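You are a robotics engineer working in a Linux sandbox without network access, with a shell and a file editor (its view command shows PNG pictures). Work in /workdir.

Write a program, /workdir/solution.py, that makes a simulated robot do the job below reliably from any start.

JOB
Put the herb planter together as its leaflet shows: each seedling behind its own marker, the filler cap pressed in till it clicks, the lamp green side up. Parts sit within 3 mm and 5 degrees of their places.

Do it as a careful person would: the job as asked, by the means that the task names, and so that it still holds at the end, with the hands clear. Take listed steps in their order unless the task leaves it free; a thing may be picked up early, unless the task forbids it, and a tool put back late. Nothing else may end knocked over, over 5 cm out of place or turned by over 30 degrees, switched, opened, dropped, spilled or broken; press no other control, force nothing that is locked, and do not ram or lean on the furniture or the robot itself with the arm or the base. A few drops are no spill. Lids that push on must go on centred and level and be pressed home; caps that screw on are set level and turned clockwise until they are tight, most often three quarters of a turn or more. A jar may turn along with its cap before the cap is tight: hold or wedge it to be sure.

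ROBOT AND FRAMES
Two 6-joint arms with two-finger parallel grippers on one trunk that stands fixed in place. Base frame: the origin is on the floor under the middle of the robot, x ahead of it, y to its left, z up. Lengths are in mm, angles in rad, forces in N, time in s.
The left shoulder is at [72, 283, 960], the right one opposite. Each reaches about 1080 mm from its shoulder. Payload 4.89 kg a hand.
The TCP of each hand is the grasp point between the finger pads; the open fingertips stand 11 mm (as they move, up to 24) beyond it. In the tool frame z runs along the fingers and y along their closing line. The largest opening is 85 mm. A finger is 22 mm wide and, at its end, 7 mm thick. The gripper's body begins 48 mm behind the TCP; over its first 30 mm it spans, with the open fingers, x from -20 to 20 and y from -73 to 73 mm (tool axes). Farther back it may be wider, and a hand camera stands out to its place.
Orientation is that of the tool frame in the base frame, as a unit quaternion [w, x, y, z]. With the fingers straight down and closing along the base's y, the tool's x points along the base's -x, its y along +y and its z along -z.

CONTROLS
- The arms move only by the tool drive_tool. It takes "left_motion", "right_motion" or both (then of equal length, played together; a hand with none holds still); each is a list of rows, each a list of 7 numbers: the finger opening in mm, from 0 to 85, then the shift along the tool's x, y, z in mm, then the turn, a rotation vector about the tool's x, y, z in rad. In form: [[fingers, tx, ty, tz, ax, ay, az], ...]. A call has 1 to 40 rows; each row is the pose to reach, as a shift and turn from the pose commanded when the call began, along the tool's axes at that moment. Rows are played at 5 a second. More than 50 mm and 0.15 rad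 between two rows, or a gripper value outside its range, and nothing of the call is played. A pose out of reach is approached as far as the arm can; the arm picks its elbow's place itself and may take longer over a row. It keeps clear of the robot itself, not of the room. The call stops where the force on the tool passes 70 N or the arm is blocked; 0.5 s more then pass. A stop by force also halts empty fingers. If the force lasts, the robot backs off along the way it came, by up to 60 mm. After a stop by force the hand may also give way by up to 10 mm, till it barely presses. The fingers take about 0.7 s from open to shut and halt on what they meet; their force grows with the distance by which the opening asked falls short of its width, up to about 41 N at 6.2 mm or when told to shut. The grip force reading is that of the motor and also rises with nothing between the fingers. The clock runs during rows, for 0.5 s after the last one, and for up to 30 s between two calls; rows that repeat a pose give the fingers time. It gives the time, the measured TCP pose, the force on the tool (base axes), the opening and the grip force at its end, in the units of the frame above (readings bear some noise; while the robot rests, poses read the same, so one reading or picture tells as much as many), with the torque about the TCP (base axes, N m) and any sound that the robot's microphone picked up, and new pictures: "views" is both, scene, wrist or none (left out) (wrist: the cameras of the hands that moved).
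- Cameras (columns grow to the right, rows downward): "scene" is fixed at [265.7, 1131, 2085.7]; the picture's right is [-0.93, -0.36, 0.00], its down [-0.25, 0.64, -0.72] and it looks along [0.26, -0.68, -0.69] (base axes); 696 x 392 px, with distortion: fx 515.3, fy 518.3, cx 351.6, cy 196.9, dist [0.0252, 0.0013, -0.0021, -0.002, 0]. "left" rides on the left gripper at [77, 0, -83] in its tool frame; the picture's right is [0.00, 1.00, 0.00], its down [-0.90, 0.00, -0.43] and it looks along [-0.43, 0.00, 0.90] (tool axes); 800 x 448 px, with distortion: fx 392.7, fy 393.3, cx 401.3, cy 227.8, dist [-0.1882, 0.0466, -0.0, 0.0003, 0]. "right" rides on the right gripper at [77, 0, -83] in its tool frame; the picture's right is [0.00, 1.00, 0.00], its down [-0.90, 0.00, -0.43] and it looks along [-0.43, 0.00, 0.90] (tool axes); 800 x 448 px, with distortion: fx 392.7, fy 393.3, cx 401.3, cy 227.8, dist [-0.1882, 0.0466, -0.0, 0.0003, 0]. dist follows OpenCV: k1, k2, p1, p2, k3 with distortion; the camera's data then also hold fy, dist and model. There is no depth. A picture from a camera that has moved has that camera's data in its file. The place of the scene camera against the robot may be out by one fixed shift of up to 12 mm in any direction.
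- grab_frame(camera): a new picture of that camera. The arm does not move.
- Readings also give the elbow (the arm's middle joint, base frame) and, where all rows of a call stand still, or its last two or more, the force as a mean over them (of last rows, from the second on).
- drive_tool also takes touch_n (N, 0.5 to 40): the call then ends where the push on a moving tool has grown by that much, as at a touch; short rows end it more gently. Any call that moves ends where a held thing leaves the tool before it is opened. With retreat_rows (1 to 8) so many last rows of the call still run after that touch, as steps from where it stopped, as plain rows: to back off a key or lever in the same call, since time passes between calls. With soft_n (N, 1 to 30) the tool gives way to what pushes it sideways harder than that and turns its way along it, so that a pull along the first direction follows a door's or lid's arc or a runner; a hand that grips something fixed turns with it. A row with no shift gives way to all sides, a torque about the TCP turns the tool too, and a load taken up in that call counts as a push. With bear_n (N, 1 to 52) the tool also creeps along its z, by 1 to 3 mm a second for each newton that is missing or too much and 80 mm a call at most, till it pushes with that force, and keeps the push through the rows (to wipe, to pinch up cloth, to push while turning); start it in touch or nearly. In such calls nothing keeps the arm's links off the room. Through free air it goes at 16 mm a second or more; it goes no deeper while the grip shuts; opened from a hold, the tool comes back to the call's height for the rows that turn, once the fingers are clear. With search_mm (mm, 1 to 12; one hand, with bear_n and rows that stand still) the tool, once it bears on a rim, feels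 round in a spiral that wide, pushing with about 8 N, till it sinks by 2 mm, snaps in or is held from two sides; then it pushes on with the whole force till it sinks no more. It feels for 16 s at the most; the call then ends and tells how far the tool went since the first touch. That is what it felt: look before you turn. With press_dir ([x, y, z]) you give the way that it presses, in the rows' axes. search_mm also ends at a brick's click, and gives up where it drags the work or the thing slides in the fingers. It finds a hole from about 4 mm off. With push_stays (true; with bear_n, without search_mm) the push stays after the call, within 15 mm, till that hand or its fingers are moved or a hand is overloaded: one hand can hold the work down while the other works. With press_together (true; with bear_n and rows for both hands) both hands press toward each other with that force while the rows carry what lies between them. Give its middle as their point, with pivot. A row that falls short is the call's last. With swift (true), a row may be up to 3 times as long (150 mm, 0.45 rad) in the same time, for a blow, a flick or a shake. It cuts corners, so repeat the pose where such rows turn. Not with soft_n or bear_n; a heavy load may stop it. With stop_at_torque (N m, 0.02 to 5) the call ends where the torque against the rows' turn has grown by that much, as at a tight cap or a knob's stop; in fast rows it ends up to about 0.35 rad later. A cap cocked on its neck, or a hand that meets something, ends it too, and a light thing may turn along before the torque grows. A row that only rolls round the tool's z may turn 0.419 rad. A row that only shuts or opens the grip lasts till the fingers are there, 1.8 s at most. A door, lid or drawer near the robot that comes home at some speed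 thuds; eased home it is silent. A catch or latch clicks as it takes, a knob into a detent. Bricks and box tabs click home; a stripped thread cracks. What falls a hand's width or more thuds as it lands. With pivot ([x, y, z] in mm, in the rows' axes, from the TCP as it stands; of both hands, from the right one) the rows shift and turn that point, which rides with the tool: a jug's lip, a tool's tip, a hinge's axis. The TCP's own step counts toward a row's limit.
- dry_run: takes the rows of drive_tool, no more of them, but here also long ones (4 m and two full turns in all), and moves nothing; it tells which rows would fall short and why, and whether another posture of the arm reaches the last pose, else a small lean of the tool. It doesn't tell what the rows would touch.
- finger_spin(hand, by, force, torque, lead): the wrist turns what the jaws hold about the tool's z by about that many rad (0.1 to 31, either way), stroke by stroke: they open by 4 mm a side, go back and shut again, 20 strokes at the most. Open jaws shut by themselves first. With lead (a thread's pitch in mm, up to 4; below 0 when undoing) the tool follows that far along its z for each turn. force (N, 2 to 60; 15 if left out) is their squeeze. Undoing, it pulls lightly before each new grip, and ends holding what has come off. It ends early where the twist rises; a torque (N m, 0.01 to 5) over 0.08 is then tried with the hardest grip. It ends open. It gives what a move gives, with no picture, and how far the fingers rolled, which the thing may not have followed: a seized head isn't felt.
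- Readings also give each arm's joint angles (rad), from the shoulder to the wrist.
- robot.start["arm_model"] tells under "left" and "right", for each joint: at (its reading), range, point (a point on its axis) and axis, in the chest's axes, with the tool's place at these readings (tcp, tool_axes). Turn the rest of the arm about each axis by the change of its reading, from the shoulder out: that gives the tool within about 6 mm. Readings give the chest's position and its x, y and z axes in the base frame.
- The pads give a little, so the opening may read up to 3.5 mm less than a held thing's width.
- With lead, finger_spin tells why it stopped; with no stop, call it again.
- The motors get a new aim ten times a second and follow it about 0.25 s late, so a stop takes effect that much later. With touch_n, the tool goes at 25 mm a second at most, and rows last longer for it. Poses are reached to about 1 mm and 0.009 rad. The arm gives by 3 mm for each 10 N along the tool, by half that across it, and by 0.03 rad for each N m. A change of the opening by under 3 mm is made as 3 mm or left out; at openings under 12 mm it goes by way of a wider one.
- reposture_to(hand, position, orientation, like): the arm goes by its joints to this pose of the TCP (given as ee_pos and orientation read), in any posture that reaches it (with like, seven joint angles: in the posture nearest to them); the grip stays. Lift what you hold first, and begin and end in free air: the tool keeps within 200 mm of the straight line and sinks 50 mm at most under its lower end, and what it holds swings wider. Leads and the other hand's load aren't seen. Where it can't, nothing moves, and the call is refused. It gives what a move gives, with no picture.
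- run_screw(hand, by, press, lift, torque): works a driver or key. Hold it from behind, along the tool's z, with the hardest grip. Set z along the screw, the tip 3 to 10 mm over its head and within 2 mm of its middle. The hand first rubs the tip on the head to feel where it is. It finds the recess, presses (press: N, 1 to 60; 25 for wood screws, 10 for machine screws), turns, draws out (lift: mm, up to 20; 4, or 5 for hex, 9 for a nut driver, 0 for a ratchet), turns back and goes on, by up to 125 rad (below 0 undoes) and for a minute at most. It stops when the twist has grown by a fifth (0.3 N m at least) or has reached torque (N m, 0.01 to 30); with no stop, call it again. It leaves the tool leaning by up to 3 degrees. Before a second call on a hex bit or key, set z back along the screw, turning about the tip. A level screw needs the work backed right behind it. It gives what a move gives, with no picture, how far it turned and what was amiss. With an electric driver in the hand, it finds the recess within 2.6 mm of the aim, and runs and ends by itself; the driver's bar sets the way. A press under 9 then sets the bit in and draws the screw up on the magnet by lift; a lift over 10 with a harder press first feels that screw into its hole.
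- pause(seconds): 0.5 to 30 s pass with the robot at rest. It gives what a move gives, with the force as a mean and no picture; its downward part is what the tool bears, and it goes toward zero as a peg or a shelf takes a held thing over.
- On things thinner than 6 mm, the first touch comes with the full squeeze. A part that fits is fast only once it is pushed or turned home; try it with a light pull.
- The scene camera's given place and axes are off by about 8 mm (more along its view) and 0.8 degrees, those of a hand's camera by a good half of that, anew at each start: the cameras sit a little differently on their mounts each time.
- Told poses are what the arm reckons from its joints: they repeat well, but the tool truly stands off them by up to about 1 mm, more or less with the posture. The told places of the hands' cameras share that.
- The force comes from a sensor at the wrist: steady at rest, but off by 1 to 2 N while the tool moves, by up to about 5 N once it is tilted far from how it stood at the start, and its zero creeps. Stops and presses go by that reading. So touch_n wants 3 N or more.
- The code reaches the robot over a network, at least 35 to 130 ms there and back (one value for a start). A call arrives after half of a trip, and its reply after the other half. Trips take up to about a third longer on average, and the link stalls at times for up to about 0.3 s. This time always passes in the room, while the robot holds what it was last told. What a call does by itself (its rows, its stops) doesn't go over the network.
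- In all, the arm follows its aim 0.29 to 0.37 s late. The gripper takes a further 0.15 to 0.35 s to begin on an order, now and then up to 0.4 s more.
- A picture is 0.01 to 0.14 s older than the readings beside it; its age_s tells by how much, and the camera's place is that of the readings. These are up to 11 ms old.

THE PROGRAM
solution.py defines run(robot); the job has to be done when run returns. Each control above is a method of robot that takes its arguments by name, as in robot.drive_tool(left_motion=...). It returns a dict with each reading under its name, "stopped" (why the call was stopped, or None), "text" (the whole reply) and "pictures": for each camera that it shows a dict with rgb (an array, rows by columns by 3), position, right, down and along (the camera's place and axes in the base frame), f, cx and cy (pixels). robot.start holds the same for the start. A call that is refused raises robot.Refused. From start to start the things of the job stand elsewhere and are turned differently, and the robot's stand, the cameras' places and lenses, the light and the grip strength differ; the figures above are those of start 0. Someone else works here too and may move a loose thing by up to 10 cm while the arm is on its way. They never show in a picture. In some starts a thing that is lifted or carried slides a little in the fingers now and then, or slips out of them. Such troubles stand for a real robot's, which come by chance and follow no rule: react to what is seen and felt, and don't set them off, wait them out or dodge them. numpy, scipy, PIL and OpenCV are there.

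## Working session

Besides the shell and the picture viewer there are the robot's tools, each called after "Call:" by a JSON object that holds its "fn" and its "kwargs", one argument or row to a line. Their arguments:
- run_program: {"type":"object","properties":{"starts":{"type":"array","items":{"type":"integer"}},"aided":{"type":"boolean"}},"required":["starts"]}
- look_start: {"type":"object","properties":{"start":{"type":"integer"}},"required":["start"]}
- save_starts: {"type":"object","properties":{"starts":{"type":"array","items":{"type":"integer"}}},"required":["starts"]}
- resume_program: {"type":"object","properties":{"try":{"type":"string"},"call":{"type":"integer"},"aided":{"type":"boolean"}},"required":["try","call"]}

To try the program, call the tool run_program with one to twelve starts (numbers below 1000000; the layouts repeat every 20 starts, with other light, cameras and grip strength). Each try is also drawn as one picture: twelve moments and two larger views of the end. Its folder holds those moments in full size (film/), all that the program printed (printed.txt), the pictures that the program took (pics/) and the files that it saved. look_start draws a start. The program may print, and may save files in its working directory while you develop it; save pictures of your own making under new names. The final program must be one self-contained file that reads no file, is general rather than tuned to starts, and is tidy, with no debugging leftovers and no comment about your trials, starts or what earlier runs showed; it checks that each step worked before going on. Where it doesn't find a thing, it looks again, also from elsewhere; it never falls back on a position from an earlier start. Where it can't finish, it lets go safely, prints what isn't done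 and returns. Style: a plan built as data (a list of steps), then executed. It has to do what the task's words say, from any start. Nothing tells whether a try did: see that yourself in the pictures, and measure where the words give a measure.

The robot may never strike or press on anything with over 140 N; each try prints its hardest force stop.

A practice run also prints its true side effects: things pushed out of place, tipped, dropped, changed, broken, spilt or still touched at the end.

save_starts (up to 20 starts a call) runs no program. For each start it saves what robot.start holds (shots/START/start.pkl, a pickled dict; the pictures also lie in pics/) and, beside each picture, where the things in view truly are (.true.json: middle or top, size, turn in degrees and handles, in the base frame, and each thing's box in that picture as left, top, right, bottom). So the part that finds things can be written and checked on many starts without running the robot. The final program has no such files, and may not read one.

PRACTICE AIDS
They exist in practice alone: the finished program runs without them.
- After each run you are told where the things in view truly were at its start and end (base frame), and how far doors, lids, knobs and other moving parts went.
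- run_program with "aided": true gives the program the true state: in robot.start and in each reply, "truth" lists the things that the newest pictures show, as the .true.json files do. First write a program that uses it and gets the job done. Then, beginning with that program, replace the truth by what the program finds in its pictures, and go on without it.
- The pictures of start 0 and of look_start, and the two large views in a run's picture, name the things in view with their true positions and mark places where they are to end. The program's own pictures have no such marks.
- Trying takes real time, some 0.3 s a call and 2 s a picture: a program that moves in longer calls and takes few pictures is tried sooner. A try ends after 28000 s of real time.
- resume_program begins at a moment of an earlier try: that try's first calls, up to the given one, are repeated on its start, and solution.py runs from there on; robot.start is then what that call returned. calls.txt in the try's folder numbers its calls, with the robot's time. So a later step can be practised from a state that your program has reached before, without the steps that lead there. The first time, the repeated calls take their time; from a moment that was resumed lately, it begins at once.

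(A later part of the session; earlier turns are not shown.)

```bash
cd /workdir; cat src/e_bench.py
```

```text
# ---------------------------------------------------------------- the table top

WORKSPACE = np.array([(590, -720), (1170, 720)])
TABLE_SPAN = 505.0  # how far to either side of the trough parts are looked for
# Likely errors of a pose, as fit takes them.
STANDING = (0.5, 0.5, 6, 3, 3, 1.5)  # of a part that was sighted upright
TUMBLED = (6, 6, 6, 4, 4, 5)         # of one that was sighted in another way
KNOWN = (0.7, 0.7, 3, 2.5, 2.5, 0.6)  # of one that was measured before
LEVEL = (0.05, 0.05, 3, 2.5, 2.5, 0.6)  # of such a one that stands
STEADY = (0.1, 0.1, 0.6, 2, 2, 0.6)  # of the planter
SEATED = (1, 1, 1, 2, 2, 1.5)  # of a part that was put in
# Pictures of the left half of the table, as x, y, yaw and tilt; those of the right half mirror them.
SWEEPS = [[(780, y, 0, 20) for y in (460, 240, 20)],
          [(690, y, 25, -10) for y in (520, 300, 80)] + [(950, y, -30, 15) for y in (80, 300, 520)]]
# Pictures of one spot, as yaw and tilt.
ALL_ROUND = ((-70, 10), (0, -10), (70, 10))
FAR_APART = ((-75, 28), (0, -20), (75, 28))
FROM_THE_FRONT = ((-40, 30), (0, 35), (40, 30))


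def good(found, edges=0.56):
    return found.edges > edges and found.colours > 0.55 and found.count > 20


def weight(found):
    """How strongly pictures speak for a fit."""
    return (found.edges - 0.5) * found.count ** 0.5


def leaning(target, yaw, tilt, distance):
    """The tool's pose from which its camera looks at a point."""
    axes = turn(Z, yaw) @ turn(Y, -tilt) @ DOWN
    return shift(*target) @ axes @ pose(LENS[:3, :3]) @ shift(z=-distance) @ inverse(LENS)


def spins(shape, at):
    """The poses that look like a given one, that one first where the part is not round."""
    if shape.rounded:
        level = np.degrees(np.arctan2(-at[2, 1], -at[2, 0])) if angle(at[:3, 2], Z) > 10 else 0
        return [at @ turn(Z, level + spin) for spin in range(0, 360, 15)]
    return [at, at @ turn(Z, 180)] if shape.half_turn else [at]


def nearest(shape, seat, at):
    """Of the poses that look like seat, the one that is the least turn away from at."""
    if shape.rounded:
        return pose((swing(at[:3, 2], seat[:3, 2]) @ at)[:3, :3], seat[:3, 3])
    return min(spins(shape, seat), key=lambda spun: turned(spun, at))


class Bench:
    """What is known of the table top, and the ways over it."""

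    def __init__(self, robot, kinds):
        self.arms = [Arm(robot, side) for side in ('right', 'left')]
        self.things = []
        self.missing = [Thing(kind) for kind in kinds]
        self.letdowns = []  # the tool's poses in grips that failed
        self.ghosts = []    # sightings that a closer look disproved: the part's kind and its pose
        self.table = 750.0
        self.region = WORKSPACE

    def all(self, kind):
        return [thing for thing in self.things if thing.kind == kind]

    def others(self, *left_out):
        return [thing for thing in self.things if thing not in left_out]

    def solid(self, *left_out):
        """The parts that are in no hand, and can hide one another."""
        held = [arm.load for arm in self.arms]
        return [thing for thing in self.others(*left_out, *held) if thing.kind not in ('holder', 'leaflet')]

    def holder(self, thing):
        """The holder that a thing stands in, if it stands on a board."""
        foot = thing.at @ shift(z=-thing.shape.height)
        on_board = abs(foot[2, 3] - self.table - BOARD) < 4.5 and angle(foot[:3, 2], Z) < 8
        return [Thing('holder', foot @ shift(z=thing.shape.socket))] * bool(on_board and thing.shape.socket)

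    def relocate(self, thing, at):
        """Notes a thing's new pose; the planter moves as a whole."""
        if thing.fitted:
            motion = at @ inverse(thing.at)
            for part in self.things:
                part.at = motion @ part.at if part.fitted else part.at
        thing.at = at

    def lose(self, thing):
        self.things.remove(thing)
        self.missing.insert(0, thing)

    # ------------------------------------------------------------ getting about

    def gaps(self, arm, tool, opening, things, load=None, floor=None):
        """The room that a pose leaves to the floor and to each thing, beyond a safe margin."""
        groups = [carry(tool, points) for points in hand_points(round(opening))]
        groups += [arm.posture(tool).bones, np.zeros((0, 3)) if load is None else carry(tool, load)]
        points = np.vstack(groups)
        margins = np.repeat([1, 3, 6, 64, 2], [len(group) for group in groups])
        floor = self.table + BOARD if floor is None else floor
        return np.array([(points[:, 2] - margins).min() - floor]
                        + [(thing.distance(points, margins + 20) - margins).min() for thing in things])

    def route(self, arm, goal):
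        """Corners of a way to a pose that keeps the arm and its load clear of everything."""
        load = carry(arm.hold, arm.load.shape.skin) if arm.load else None
        things = self.others(arm.load)

        def room(tool):
            return self.gaps(arm, tool, arm.opening, things, load)

        ends = [(end, room(end)) for end in (arm.aim, goal)]

        def clear(tool, margin):
            needed = np.min([gaps - 2 + 0.2 * apart(tool, end) for end, gaps in ends], axis=0)
            return arm.reaches(tool, 0) and (room(tool) >= np.minimum(needed, margin)).all()

        top = max(arm.aim[2, 3], goal[2, 3])
        for margin in (18, 6):
            for rise, back in sorted(product((0, 30, 70, 120, 170, 230), (0, 90, 200)), key=sum):
                corners = [arm.drawn_in(shift(z=top + rise - end[2, 3]) @ end, back) for end, _ in ends] + [goal]
                legs = [leg for leg in zip([arm.aim] + corners, corners) if not np.allclose(*leg, atol=1e-3)]
                if all(clear(tool, margin) for leg in legs for tool in arm.line(*leg, 22, 9)):
                    return [end for _, end in legs] or [goal]
        raise Trouble(f'there is no clear way for the {arm.side} arm')

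    def park(self, arm):
        rest = shift(500, 500 * arm.sign, 1100) @ DOWN
        if apart(arm.aim, rest) > 10:
            arm.move(*self.route(arm, rest))

    def go(self, arm, goal, look=False):
        """Takes an arm to a pose, with the other one out of its way."""
        for other in self.arms:
            if other is not arm:
                self.park(other)
        return arm.move(*self.route(arm, goal), look=look)

    def look_over(self, arm, target, yaw, tilt):
        """A picture of a point, from above the tallest part."""
        ceiling = max([self.table + 210] + [thing.skin[:, 2].max() for thing in self.solid() if thing.fitted]) + 25
        for distance in range(280, 520, 10):
            tool = leaning(target, yaw, tilt, distance)
            if carry(tool, np.vstack(hand_points(OPEN)))[:, 2].min() > ceiling:
                break
        arm.opening, tool = OPEN, arm.drawn_in(tool)
        for _ in range(8):
            if self.gaps(arm, tool, OPEN, self.things).min() < 15:
                tool = arm.drawn_in(shift(z=12) @ tool, 16)
        return self.go(arm, tool, look=True)

    def look_around(self, arm, target, angles=ALL_ROUND):
        facing = arm.posture(leaning(target, 0, 0, 300)).pan * (angles != FROM_THE_FRONT)
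        return [self.look_over(arm, target, facing + yaw, tilt) for yaw, tilt in angles]

    def sweep(self, arm, stops):
        return [self.look_over(arm, (x, y * arm.sign, self.table + 40), yaw * arm.sign, tilt)
                for x, y, yaw, tilt in stops]

    def handiest(self, target):
        """The free arm that has the least far to reach to a point."""
        return min((arm for arm in self.arms if not arm.load), key=lambda arm: np.linalg.norm(target - arm.shoulder))

    # ------------------------------------------------------------ finding things

    def measure(self, thing, views, freedom=None, reach=4.0, calibrate=False):
        """Fits a thing to pictures, from where it is thought to be."""
        views = [view for view in views if view.covers(thing.skin)] or views
        guess = thing.at
        if not freedom and angle(guess[:3, 2], Z) < 1.5:
            guess, freedom = levelled(guess), STEADY if thing.fitted else LEVEL
        return fit(views, thing.kind, guess, freedom or KNOWN, self.solid(thing) + self.holder(thing), reach,
                   shift(*thing.middle), calibrate)

    def confirm(self, thing, views):
        """Makes sure that a thing is where it was, and notes its pose more exactly."""
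        found = self.measure(thing, views)
        if good(found) or found.edges > 0.7 and found.count > 100:
            self.relocate(thing, found.at)
        elif found.colours < 0.4 or found.count > 20 and (found.edges < 0.4 or apart(found.at, thing.at) > 2.5):
            thing.doubtful = True
            raise Trouble(f'the {thing.kind} is not where it was')

    def stances(self, thing, effort):
        """Poses to search for, with the search's step and their likely errors.

        By effort: as laid out, turned any way, fallen over, on top of something, leaning on something.
        """
        shape = thing.shape
        big = shape.skin[:, 0].max() > 100
        step = 7.0 if big else 3.0 if effort < 2 else 4.5
        stride = min(15, np.degrees(1.6 * step / shape.skin[:, 0].max()))
        feet = [thing.skin[:, 2].min() - self.table] if thing.fitted and thing.at is not None else shape.stands
        yaws, leans = np.arange(0, 180 if shape.half_turn and effort < 2 else 360, stride), [turn(X, 0)]
        if effort == 0:
            yaws = [side + off for side in range(0, 180 if shape.half_turn else 360, 90)
                    for off in stride * np.arange(-2, 3)]
        if effort > 1 and (thing.fitted or thing.kind == 'leaflet') or effort == 1 and shape.rounded:
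            feet = []
        elif effort > 1:
            feet = (0, BOARD) if effort == 2 else range(0, 100, 11)
            leans += [turn(X, lean) for lean in shape.lies]
        if effort > 2 and big and thing.at is not None:
            yaws = np.degrees(np.arctan2(thing.at[1, 0], thing.at[0, 0])) + stride * np.arange(-8, 9)
        if effort > 3:
            leans = ([turn(axis, lean) for axis in (X, Y) for lean in (-28, -14, 14, 28)] if big else
                     [turn(X, lean) for lean in range(15, 180, 15)])
        poses = [shift(z=self.table + foot) @ shape.resting(lean, yaw) for foot, lean in product(feet, leans)
                 for yaw in ([0] if shape.rounded and abs(lean[2, 2]) > 0.999 else yaws)]
        return poses, step, STANDING if effort < 2 else TUMBLED

    def sightings(self, thing, views, region, effort):
        """Fits at the poses at which the pictures show a thing's kind."""
        stances, step, freedom = self.stances(thing, effort)
        rough = not views[0].arm.calibrated
        guesses = search(views, thing.shape, stances, *np.clip(region, *self.region), step) if stances else []
        fits = [self.measure(Thing(thing.kind, guess), views, freedom, step * (2 if rough else 1.5), rough)
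                for guess in guesses]
        return [found for found in fits if good(found, 0.56 if rough or effort else 0.46)]

    def believable(self, kind, at):
        """Whether a sighting is neither of a part that is known nor one that was disproved.
        A part without colours is also easily seen in the edges of others, and then lies within them."""
        new = Thing(kind, at)
        if any(kind == ghost and apart(at, where) < 12 and turned(at, nearest(new.shape, where, at)) < 20
               for ghost, where in self.ghosts):
            return False
        axis = carry(at, np.linspace(0, -new.shape.height, 12)[:, None] * Z)
        if not new.shape.patches and any(np.mean(thing.distance(axis, 10) < 5) > 0.4 for thing in self.solid()):
            return False
        core = new.middle + 0.8 * (new.skin - new.middle)
        return all(np.linalg.norm(new.middle - thing.middle) > 20
                   and np.mean(thing.distance(core, opaque=True) < -1) < 0.06
                   for thing in self.things if thing.family == new.family)

    def gather(self, kind, albums, effort):
        """Notes the missing things of a kind that sets of pictures show, each within its region.
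        A weak sighting is looked at from nearby first."""
        wanted = [thing for thing in self.missing if thing.kind == kind]
        fits = [found for album in albums if wanted for found in self.sightings(wanted[0], *album, effort)]
        for found in sorted(fits, key=weight, reverse=True):
            if not wanted or not self.believable(kind, found.at):
                continue
            sure = good(found) and weight(found) > 1.7 and (wanted[0].shape.patches or effort == 0)
            if not sure and kind != 'leaflet' and all(arm.calibrated for arm in self.arms):
                seen = Thing(kind, found.at)
                found = self.measure(seen, self.look_around(self.handiest(seen.middle), seen.middle), TUMBLED)
                if not good(found) or weight(found) < 0.8:
                    self.ghosts.append((kind, seen.at))
                    continue
            thing = wanted.pop(0)
            if thing.at is None:
                thing.at = nearest(thing.shape, found.at, turn(Z, -45))
            self.relocate(thing, nearest(thing.shape, found.at, thing.at))
            self.missing.remove(thing)
            self.things.append(thing)

    def gather_all(self, things, albums, efforts):
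        for effort, kind in product(range(efforts), dict.fromkeys(thing.kind for thing in things)):
            self.gather(kind, albums, effort)

    def half(self, arm):
        """An arm's half of the table."""
        return np.c_[WORKSPACE[:, 0], sorted([-60 * arm.sign, WORKSPACE[1, 1] * arm.sign])]

    def comb(self, sweeps):
        """Searches the whole table for missing parts, from one set of directions after another."""
        for stops in sweeps:
            if any(thing.kind != 'leaflet' for thing in self.missing):
                free = [arm for arm in self.arms if not arm.load]
                albums = [(self.sweep(arm, stops), self.half(arm) if len(free) > 1 else WORKSPACE) for arm in free]
                self.gather_all(self.missing, albums, 4)

    def calibrate(self, arm, kind):
        """Finds how a camera sits on its hand, from all round a big part. Returns the pictures."""
        arm.move(shift(z=max(0, 1080 - arm.aim[2, 3])) @ arm.aim)
        for thing in self.all(kind):
            self.lose(thing)
        for stops in SWEEPS:
            views = self.sweep(arm, stops)
            for effort in range(2):
                self.gather(kind, [(views, WORKSPACE)], effort)
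            if self.all(kind):
                break
        else:
            raise Trouble(f'the {kind} is not to be seen')
        gauge = self.all(kind)[0]
        views += self.look_around(arm, gauge.at[:3, 3], FAR_APART)
        for reach in (12, 3):
            found = self.measure(gauge, views, (1, 1, 3, 8, 8, 8), reach, calibrate=True)
            gauge.at, arm.mount = found.at, found.mount
        if found.edges < 0.7:
            arm.mount = np.eye(4)
            raise Trouble(f'the pictures of the {kind} disagree')
        height = found.at[2, 3] - gauge.shape.height - gauge.shape.stands[0]
        self.table = (self.table + height) / 2 if any(other.calibrated for other in self.arms) else height
        arm.calibrated = True
        return views

    def balance(self, arm, views):
        """Sets a camera's colours so that the trough is white."""
        for trough in self.all('trough'):
            points = carry(trough.at, trough.shape.patches[0][1])
            seen = np.vstack([view.smooth[tuple(view.project(points[view.shows(points)]).astype(int).T[::-1])]
                              for view in views])
            if len(seen):
                arm.balance = 1 / np.median(seen / seen.mean(axis=1, keepdims=True), axis=0)
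        for view in views:
            view.cache.clear()
```

```bash
cd /workdir; cat src/a_geometry.py src/b_shapes.py
```

```text
"""Puts the herb planter together as its leaflet shows.

Parts are found by fitting edge models to the hand cameras' pictures, grips and
routes are chosen against a model of the hand and the table top, and each step
of PLAN is looked at before the next one begins. Lengths are in mm, forces in N,
angles in degrees unless a name says otherwise; poses are 4 x 4 matrices.
"""
from collections import Counter, namedtuple
from copy import copy
from functools import lru_cache
from itertools import product

import cv2
import numpy as np
from scipy.spatial.transform import Rotation

# ---------------------------------------------------------------- geometry

X, Y, Z = np.eye(3)


class Trouble(Exception):
    """A step did not go as planned."""


def pose(axes=np.eye(3), at=(0, 0, 0)):
    made = np.eye(4)
    made[:3, :3], made[:3, 3] = axes, at
    return made


def shift(x=0.0, y=0.0, z=0.0):
    return pose(at=(x, y, z))


def twist(radians):
    """The pose that turns by a rotation vector."""
    return pose(cv2.Rodrigues(np.asarray(radians, float))[0])


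def turn(axis, degrees):
    return twist(axis * np.radians(degrees))


def inverse(frame):
    return np.linalg.inv(frame)


def carry(frame, points):
    return np.asarray(points) @ frame[:3, :3].T + frame[:3, 3]


def unit(vectors):
    return vectors / (np.linalg.norm(vectors, axis=-1, keepdims=True) + 1e-12)


def dot(a, b):
    return np.sum(a * b, axis=-1)


def rotvec(frame):
    return Rotation.from_matrix(frame[:3, :3]).as_rotvec()


def angle(a, b):
    return np.degrees(np.arccos(np.clip(unit(a) @ unit(b), -1, 1)))


def apart(a, b):
    return np.linalg.norm(a[:3, 3] - b[:3, 3])


def turned(a, b):
    return np.degrees(np.linalg.norm(rotvec(inverse(a) @ b)))


def about(point, rotation):
    """The motion that turns about a point."""
    return shift(*point) @ rotation @ shift(*-np.asarray(point))


def swing(a, b):
    """The shortest turn from one direction to another."""
    axis = np.cross(a, b)
    return turn(unit(axis) if np.linalg.norm(axis) > 1e-9 else X, angle(a, b))


def levelled(frame):
    return pose((swing(frame[:3, 2], Z) @ frame)[:3, :3], frame[:3, 3])


def circle(x, y, radius, count):
    """Points of a circle with their outward normals."""
    around = (np.arange(count) + 0.5) * 2 * np.pi / count
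    normals = np.c_[np.cos(around), np.sin(around), np.zeros(count)]
    return np.array([x, y, 0]) + radius * normals, normals


def oblong(x, y, length, width, corner, step):
    """Points of a rectangle's straight sides with their outward normals."""
    points, normals = [], []
    for normal, out, run in ((X, length, width), (-X, length, width),
                             (Y, width, length), (-Y, width, length)):
        half = run / 2 - corner
        for along in np.linspace(-half, half, max(1, int(2 * half / step)) + 2)[1:-1]:
            points.append([x, y, 0] + normal * out / 2 + np.cross(Z, normal) * along)
            normals.append(normal)
    return np.array(points), np.array(normals)


def hole(outline):
    return outline[0], -outline[1]


def box_points(low, high, step):
    """Points on the faces of a box."""
    counts = [int(np.ceil((b - a) / step)) + 1 for a, b in zip(low, high)]
    grid = np.stack(np.meshgrid(*map(np.linspace, low, high, counts)), -1).reshape(-1, 3)
    return grid[(np.isclose(grid, low) | np.isclose(grid, high)).any(axis=1)]


# ---------------------------------------------------------------- the parts

class Shape:
    """A part's edges, colours and bulk. The origin is the middle of its top, z is up."""

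    def __init__(self, height, stands, socket=0, lies=(), rounded=False, half_turn=False):
        self.height = height
        self.stands = stands        # heights of its foot over the table, as it is laid out
        self.socket = socket        # how far its holder on a board comes up its side
        self.lies = lies            # how far its z may lean, about its x, once it has fallen
        self.rounded = rounded      # the same all round its z
        self.half_turn = half_turn  # the same after half a turn about its z
        self.creases = np.zeros((0, 17))
        self.limbs = np.zeros((0, 3))
        self.patches = []
        self.solids = []
        self.leafy = False          # its last solid is foliage, which hides little
        self.skin = np.zeros((0, 3))

    def crease(self, points, along, face, other, out, weight, fall):
        """Edges between two faces; weight counts where both show, fall is 1 if it darkens outward."""
        columns = [np.broadcast_to(c, (len(points), 3)) for c in (points, along, face, other, out)]
        rows = np.column_stack(columns + [np.full(len(points), v) for v in (weight, fall)])
        self.creases = np.vstack([self.creases, rows])

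    def rim(self, outline, z, face=Z, weight=0.5, fall=0):
        points, normals = outline
        self.crease(points + z * Z, np.cross(Z, normals), face, normals, normals, weight, fall)

    def paint(self, outline, z, face=None, fall=0):
        points, normals = outline
        face, out = (normals, -Z) if face is None else (face, normals)
        self.crease(points + z * Z, np.cross(Z, normals), face, face, out, 1, fall)

    def corners(self, length, width, heights):
        for a in (-1, 1):
            for b in (-1, 1):
                points = np.array([[a * length / 2, b * width / 2, z] for z in heights])
                self.crease(points, Z, b * Y, a * X, a * X, 0, 0)

    def block(self, length, width, top, foot, x=0, y=0, corner=0, taper=0):
        self.solids.append((x, y, length / 2, width / 2, corner, top, foot, taper))
        points = box_points((x - length / 2, y - width / 2, foot),
                            (x + length / 2, y + width / 2, top), max(9, length / 14))
        self.skin = np.vstack([self.skin, points])

    def rod(self, radius, top, foot, foot_radius=None, x=0, y=0, step=None):
        """A cylinder or cone; with step its outline is looked for in pictures too."""
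        taper = 0 if foot_radius is None else (radius - foot_radius) / (top - foot)
        self.solids.append((x, y, radius, radius, radius, top, foot, taper))
        for z in np.linspace(top, foot, int((top - foot) / 12) + 2):
            ring = circle(x, y, radius - taper * (top - z), 10)[0] + z * Z
            self.skin = np.vstack([self.skin, ring])
        if step:
            z = np.arange(top - step / 2, foot, -step)
            rows = np.c_[z, radius - taper * (top - z), np.full(len(z), taper)]
            self.limbs = np.vstack([self.limbs, rows])

    def colour(self, name, points, normals):
        self.patches.append((name, np.asarray(points, float),
                             np.broadcast_to(normals, np.shape(points))))

    def resting(self, lean, yaw):
        """Its pose with its middle over the origin and its lowest point at height zero."""
        at = turn(Z, yaw) @ lean @ shift(z=self.height / 2)
        return shift(z=-carry(at, self.skin)[:, 2].min()) @ at

    def distance(self, points, within, opaque=False):
        """How far points lie outside the part; beyond within, it is at least what is told."""
        rough = np.maximum(self.skin.min(axis=0) - points, points - self.skin.max(axis=0)).max(axis=-1)
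        close = rough < within
        if close.any():
            px, py, pz = points[close].T
            solids = self.solids[:-1] if opaque and self.leafy else self.solids
            x, y, half_x, half_y, corner, top, foot, taper = np.array(solids).T[..., None]
            a, b = abs(px - x) - half_x + corner, abs(py - y) - half_y + corner
            side = np.hypot(np.maximum(a, 0), np.maximum(b, 0)) + np.minimum(np.maximum(a, b), 0)
            side += taper * (top - np.clip(pz, foot, top)) - corner
            ends = np.maximum(pz - top, foot - pz)
            outside = np.hypot(np.maximum(side, 0), np.maximum(ends, 0))
            rough[close] = (outside + np.minimum(np.maximum(side, ends), 0)).min(axis=0)
        return rough

    def edges(self, eye):
        """Edge points that face an eye: place, direction, outward way, weight and fall."""
        points, along, face, other, out = (self.creases[:, k:k + 3] for k in range(0, 15, 3))
        sight = unit(eye - points)
        a, b = dot(sight, face), dot(sight, other)
        most, least = np.maximum(a, b), np.minimum(a, b)
        weight = np.where(least < 0, most > 0, (least > 0.3) * self.creases[:, 15])
        rows = [np.column_stack([points, along, out, weight, self.creases[:, 16]])]
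        z, radius, taper = self.limbs.T
        cosine = (radius + taper * (eye[2] - z)) / max(np.hypot(*eye[:2]), 1e-6)
        for way in (-1, 1):
            around = np.arctan2(eye[1], eye[0]) + way * np.arccos(np.clip(cosine, -1, 1))
            out = np.c_[np.cos(around), np.sin(around), 0 * z]
            rows.append(np.column_stack([out * radius[:, None] + z[:, None] * Z,
                                         unit(Z + out * taper[:, None]), out,
                                         abs(cosine) < 0.95, 0 * z]))
        rows = np.vstack(rows)
        rows = rows[rows[:, 9] > 0]
        return rows[:, :3], rows[:, 3:6], rows[:, 6:9], rows[:, 9], rows[:, 10]


BOARD = 8.0
CUP_PITCH, CUP_ROW, SLOT_ROW, POST_SPAN = 72.0, 12.0, -40.0, 131.0
FLOAT_AT, CAP_AT = (-120.0, -32.0), (121.0, -31.0)


def trough_shape():
    shape = Shape(75, [0])
    shape.rim(oblong(0, 0, 300.2, 119.9, 16, 9), -0.9, weight=0, fall=1)
    shape.rim(hole(oblong(0, 0, 290.5, 110.3, 16, 12)), -0.9, weight=0, fall=1)
    for side in (-1, 1):
        shape.rim(hole(circle(side * POST_SPAN, CUP_ROW, 7.2, 20)), -0.7, weight=0, fall=1)
        shape.rim(circle(side * POST_SPAN, CUP_ROW, 12.8, 16), -0.7, weight=0, fall=1)
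        shape.rod(12.5, 0, -75, x=side * POST_SPAN, y=CUP_ROW)
        shape.block(300, 4, 0, -75, y=side * 58)
        shape.block(4, 120, 0, -75, x=side * 148)
    shape.rim(hole(circle(*FLOAT_AT, 14.15, 24)), -35.5, weight=0, fall=1)
    shape.rim(circle(*FLOAT_AT, 17.7, 24), -35.5, weight=0, fall=1)
    shape.rod(17.5, -35.5, -75, x=FLOAT_AT[0], y=FLOAT_AT[1])
    shape.block(300, 120, -70, -75)
    shape.colour('pale', oblong(0, 0, 270, 90, 0, 40)[0], Z)
    return shape


def deck_shape():
    shape = Shape(16, [14])
    outline = oblong(0, 0, 300, 120, 16, 8)
    shape.rim(outline, 0, weight=0)
    shape.rim(outline, -10, face=-Z, weight=0)
    holes = [circle(*FLOAT_AT, 8.27, 14), circle(*CAP_AT, 13.77, 20)]
    holes += [circle(side * POST_SPAN, CUP_ROW, 7.9, 14) for side in (-1, 1)]
    for column in (-CUP_PITCH, 0, CUP_PITCH):
        holes += [circle(column, CUP_ROW, 23.58, 28), oblong(column, SLOT_ROW, 12.76, 4.76, 0.8, 1.8)]
    for outline in holes:
        shape.rim(hole(outline), 0, fall=1)
    shape.block(300, 120, 0, -10, corner=14)
    shape.block(290, 110, -10, -16)
    shape.colour('wood', oblong(0, 0, 280, 105, 0, 35)[0], Z)
    return shape


def lamp_shape():
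    shape = Shape(16, [20], half_turn=True)
    outline = oblong(0, 0, 292, 36, 13, 7)
    shape.rim(outline, 0, weight=0, fall=1)
    shape.rim(outline, -16, face=-Z, weight=0)
    shape.paint(oblong(0, 0, 160.6, 21.6, 0, 3), 0, face=Z, fall=-1)
    for side in (-1, 1):
        shape.rim(hole(circle(side * POST_SPAN, 0, 5.1, 14)), 0, fall=1)
    shape.block(292, 36, 0, -16, corner=13)
    shape.colour('green', oblong(0, 0, 140, 10, 0, 20)[0], Z)
    return shape


def float_shape():
    shape = Shape(106, [BOARD, 0], socket=10, lies=(94,), rounded=True)
    shape.rod(3, 0, -5, 6)
    shape.rod(6, -5, -68, step=3)
    shape.rod(6, -68, -75, 13)
    shape.rod(13, -75, -106, step=3)
    shape.rim(circle(0, 0, 3, 8), 0, weight=0)
    shape.paint(circle(0, 0, 6, 12), -68)
    shape.rim(circle(0, 0, 13, 20), -75, weight=0.3)
    shape.rim(circle(0, 0, 13, 20), -105, face=-Z, weight=0)
    points, normals = circle(0, 0, 4, 5)
    for z in (-15, -30, -45, -60):
        shape.colour('orange', points + z * Z, normals)
    shape.colour('pale', 2.5 * points - 82 * Z, normals)
    return shape


def post_shape():
    shape = Shape(199, [BOARD], socket=26, lies=(90,), rounded=True)
    shape.rod(2, 0, -5, 4.4)
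    shape.rod(4.4, -5, -19, step=3)
    shape.rod(7, -19, -199, step=4)
    shape.rim(circle(0, 0, 7, 14), -19)
    shape.rim(circle(0, 0, 7, 40), -197, face=-Z, weight=0)
    return shape


def cup_shape():
    shape = Shape(55, [BOARD, 0], socket=8, lies=(77, 180), rounded=True)
    shape.rod(28, 0, -10, step=3.3)
    shape.rod(22.7, -10, -55, 17.5, step=5)
    shape.rim(circle(0, 0, 28, 36), 0)
    shape.rim(hole(circle(0, 0, 20.5, 30)), 0, weight=0.7)
    shape.rim(circle(0, 0, 28, 36), -10, face=-Z, weight=0)
    shape.rim(circle(0, 0, 17.5, 20), -55, face=-Z, weight=0.3)
    points, normals = circle(0, 0, 27, 12)
    shape.colour('slate', points - 5 * Z, normals)
    shape.colour('slate', points * 0.9, Z)
    return shape


def seedling_shape(band):
    shape = Shape(68, [BOARD, 0], socket=14, lies=(85,), rounded=True)
    shape.rod(17.5, 0, -22, step=2.5)
    shape.rod(17, -22, -68, 13, step=6)
    shape.rod(20, 42, 8, 9)
    shape.leafy = True
    shape.rim(circle(0, 0, 17.5, 30), 0, weight=1)
    shape.paint(circle(0, 0, 17.5, 30), -22)
    points, normals = circle(0, 0, 17.5, 16)
    for z in (-5, -17):
        shape.colour(band, points + z * Z, normals)
    return shape


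def marker_shape(tint):
    shape = Shape(50, [10], socket=22, lies=(90,), half_turn=True)
    shape.block(38, 3, 0, -26)
    shape.block(12, 3, -26, -50)
    points, normals = oblong(0, 0, 38, 3, 0.4, 0.7)
    kept = (normals[:, 0] != 0) | (np.arange(len(points)) % 3 == 0)
    shape.rim((points[kept], normals[kept]), 0, weight=0.3)
    kept &= abs(points[:, 0]) > 7
    shape.rim((points[kept], normals[kept]), -26, face=-Z, weight=0)
    shape.corners(38, 3, np.arange(-2, -25, -2.5))
    shape.corners(12, 3, np.arange(-28, -44, -2))
    shape.rim(oblong(0, 0, 4, 3, 0.4, 0.5), -50, face=-Z, weight=0)
    for side in (-1, 1):
        shape.colour(tint, [[x, 1.5 * side, z] for x in (-14, -5, 5, 14) for z in (-4, -22)], side * Y)
    shape.colour(tint, [[x, 0, 0] for x in (-14, -5, 5, 14)], Z)
    return shape


def cap_shape():
    shape = Shape(19, [BOARD, 0], socket=6, lies=(180, 90), rounded=True)
    shape.rod(16, 0, -2, 18)
    shape.rod(18, -2, -12.5, step=3)
    shape.rod(13.5, -12.5, -19)
    shape.rim(circle(0, 0, 16, 36), 0)
    shape.rim(circle(0, 0, 18, 36), -12.5, face=-Z, weight=0)
    shape.colour('blue', circle(0, 0, 12, 8)[0], Z)
    shape.colour('blue', circle(0, 0, 16, 8)[0] - 12.5 * Z, -Z)
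    points, normals = circle(0, 0, 18, 8)
    shape.colour('blue', points - 7 * Z, normals)
    return shape


def leaflet_shape():
    """The standing leaflet, from the middle of its lower edge; it leans back along y."""
    shape = Shape(0, [0])
    lean = turn(X, 60)
    points, normals = oblong(0, 155, 425, 310, 0, 14)
    face, out = lean[:3, 2], normals @ lean[:3, :3].T
    shape.crease(carry(lean, points), np.cross(face, out), face, face, out, 1, 0)
    for z in range(0, 270, 30):
        shape.block(425, 200 - 0.58 * z, z + 30, z, y=100 + 0.29 * z)
    shape.colour('pale', carry(lean, oblong(0, 155, 410, 295, 0, 50)[0]), face)
    return shape


def holder_shape():
    """What a part stands in on its board."""
    shape = Shape(30, [], rounded=True)
    shape.rod(19, 0, -30)
    return shape


HERBS = {'sage': 'purple', 'dill': 'yellow', 'mint': 'red'}
SHAPES = {'trough': trough_shape(), 'deck': deck_shape(), 'lamp': lamp_shape(),
          'float': float_shape(), 'post': post_shape(), 'cup': cup_shape(), 'cap': cap_shape(),
          'leaflet': leaflet_shape(), 'holder': holder_shape(),
          **{f'{herb} seedling': seedling_shape(tint) for herb, tint in HERBS.items()},
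          **{f'{herb} marker': marker_shape(tint) for herb, tint in HERBS.items()}}


class Thing:
    """A part on the table: what it is and where it was last seen."""

    def __init__(self, kind, at=None):
        self.kind, self.shape, self.at = kind, SHAPES[kind], at
        self.family = kind.split()[-1]
        self.home = None       # where it was last picked up
        self.fitted = False    # it is a part of the planter now
        self.doubtful = False  # it has to be looked for before anything else is done

    def distance(self, points, within=0, opaque=False):
        return self.shape.distance(carry(inverse(self.at), points), within, opaque)

    @property
    def middle(self):
        return self.at[:3, 3] - self.at[:3, 2] * self.shape.height / 2

    @property
    def skin(self):
        return carry(self.at, self.shape.skin)


# ---------------------------------------------------------------- the hand

DOWN = pose(np.diag([-1.0, 1.0, -1.0]))
LENS = shift(76.8, 0, -83) @ turn(Y, -25.48) @ turn(Z, 90)
HAND_BODY = [((-20, -38, -78), (20, 38, -48)), ((-38, -40, -150), (38, 40, -78)),
             ((55, -24, -128), (103, 24, -74)), ((-58, -24, -110), (-28, 24, -74))]


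def fingertip(opening):
    """How far the fingertips stand beyond the TCP."""
    return np.sqrt(57 ** 2 - (opening / 2 - 5.3) ** 2) - 32.3


def finger_boxes(opening):
    """Both fingers as boxes, the pads and their backs first."""
    tip, inner = fingertip(opening), opening / 2
    one = [((-11, inner, tip - 38), (11, inner + 7, tip)),
           ((-7.5, inner + 7, tip - 38), (7.5, inner + 13, tip - 7)),
           ((-14, inner + 4, tip - 58), (14, inner + 24, tip - 38)),
           ((-18, inner * 0.8 + 4, tip - 72), (18, inner * 0.8 + 37, tip - 54)),
           ((-18, 8, -80), (18, inner * 0.4 + 58, tip - 70))]
    return [box for a, b in one for box in ((a, b), ((a[0], -b[1], a[2]), (b[0], -a[1], b[2])))]


@lru_cache(maxsize=None)
def hand_points(opening):
    """Points on the pads, on the fingers' links and on the hand's body."""
    boxes = finger_boxes(opening)
    return [np.vstack([box_points(*box, step) for box in group])
            for group, step in ((boxes[:4], 7.5), (boxes[4:], 14), (HAND_BODY, 16))]
```

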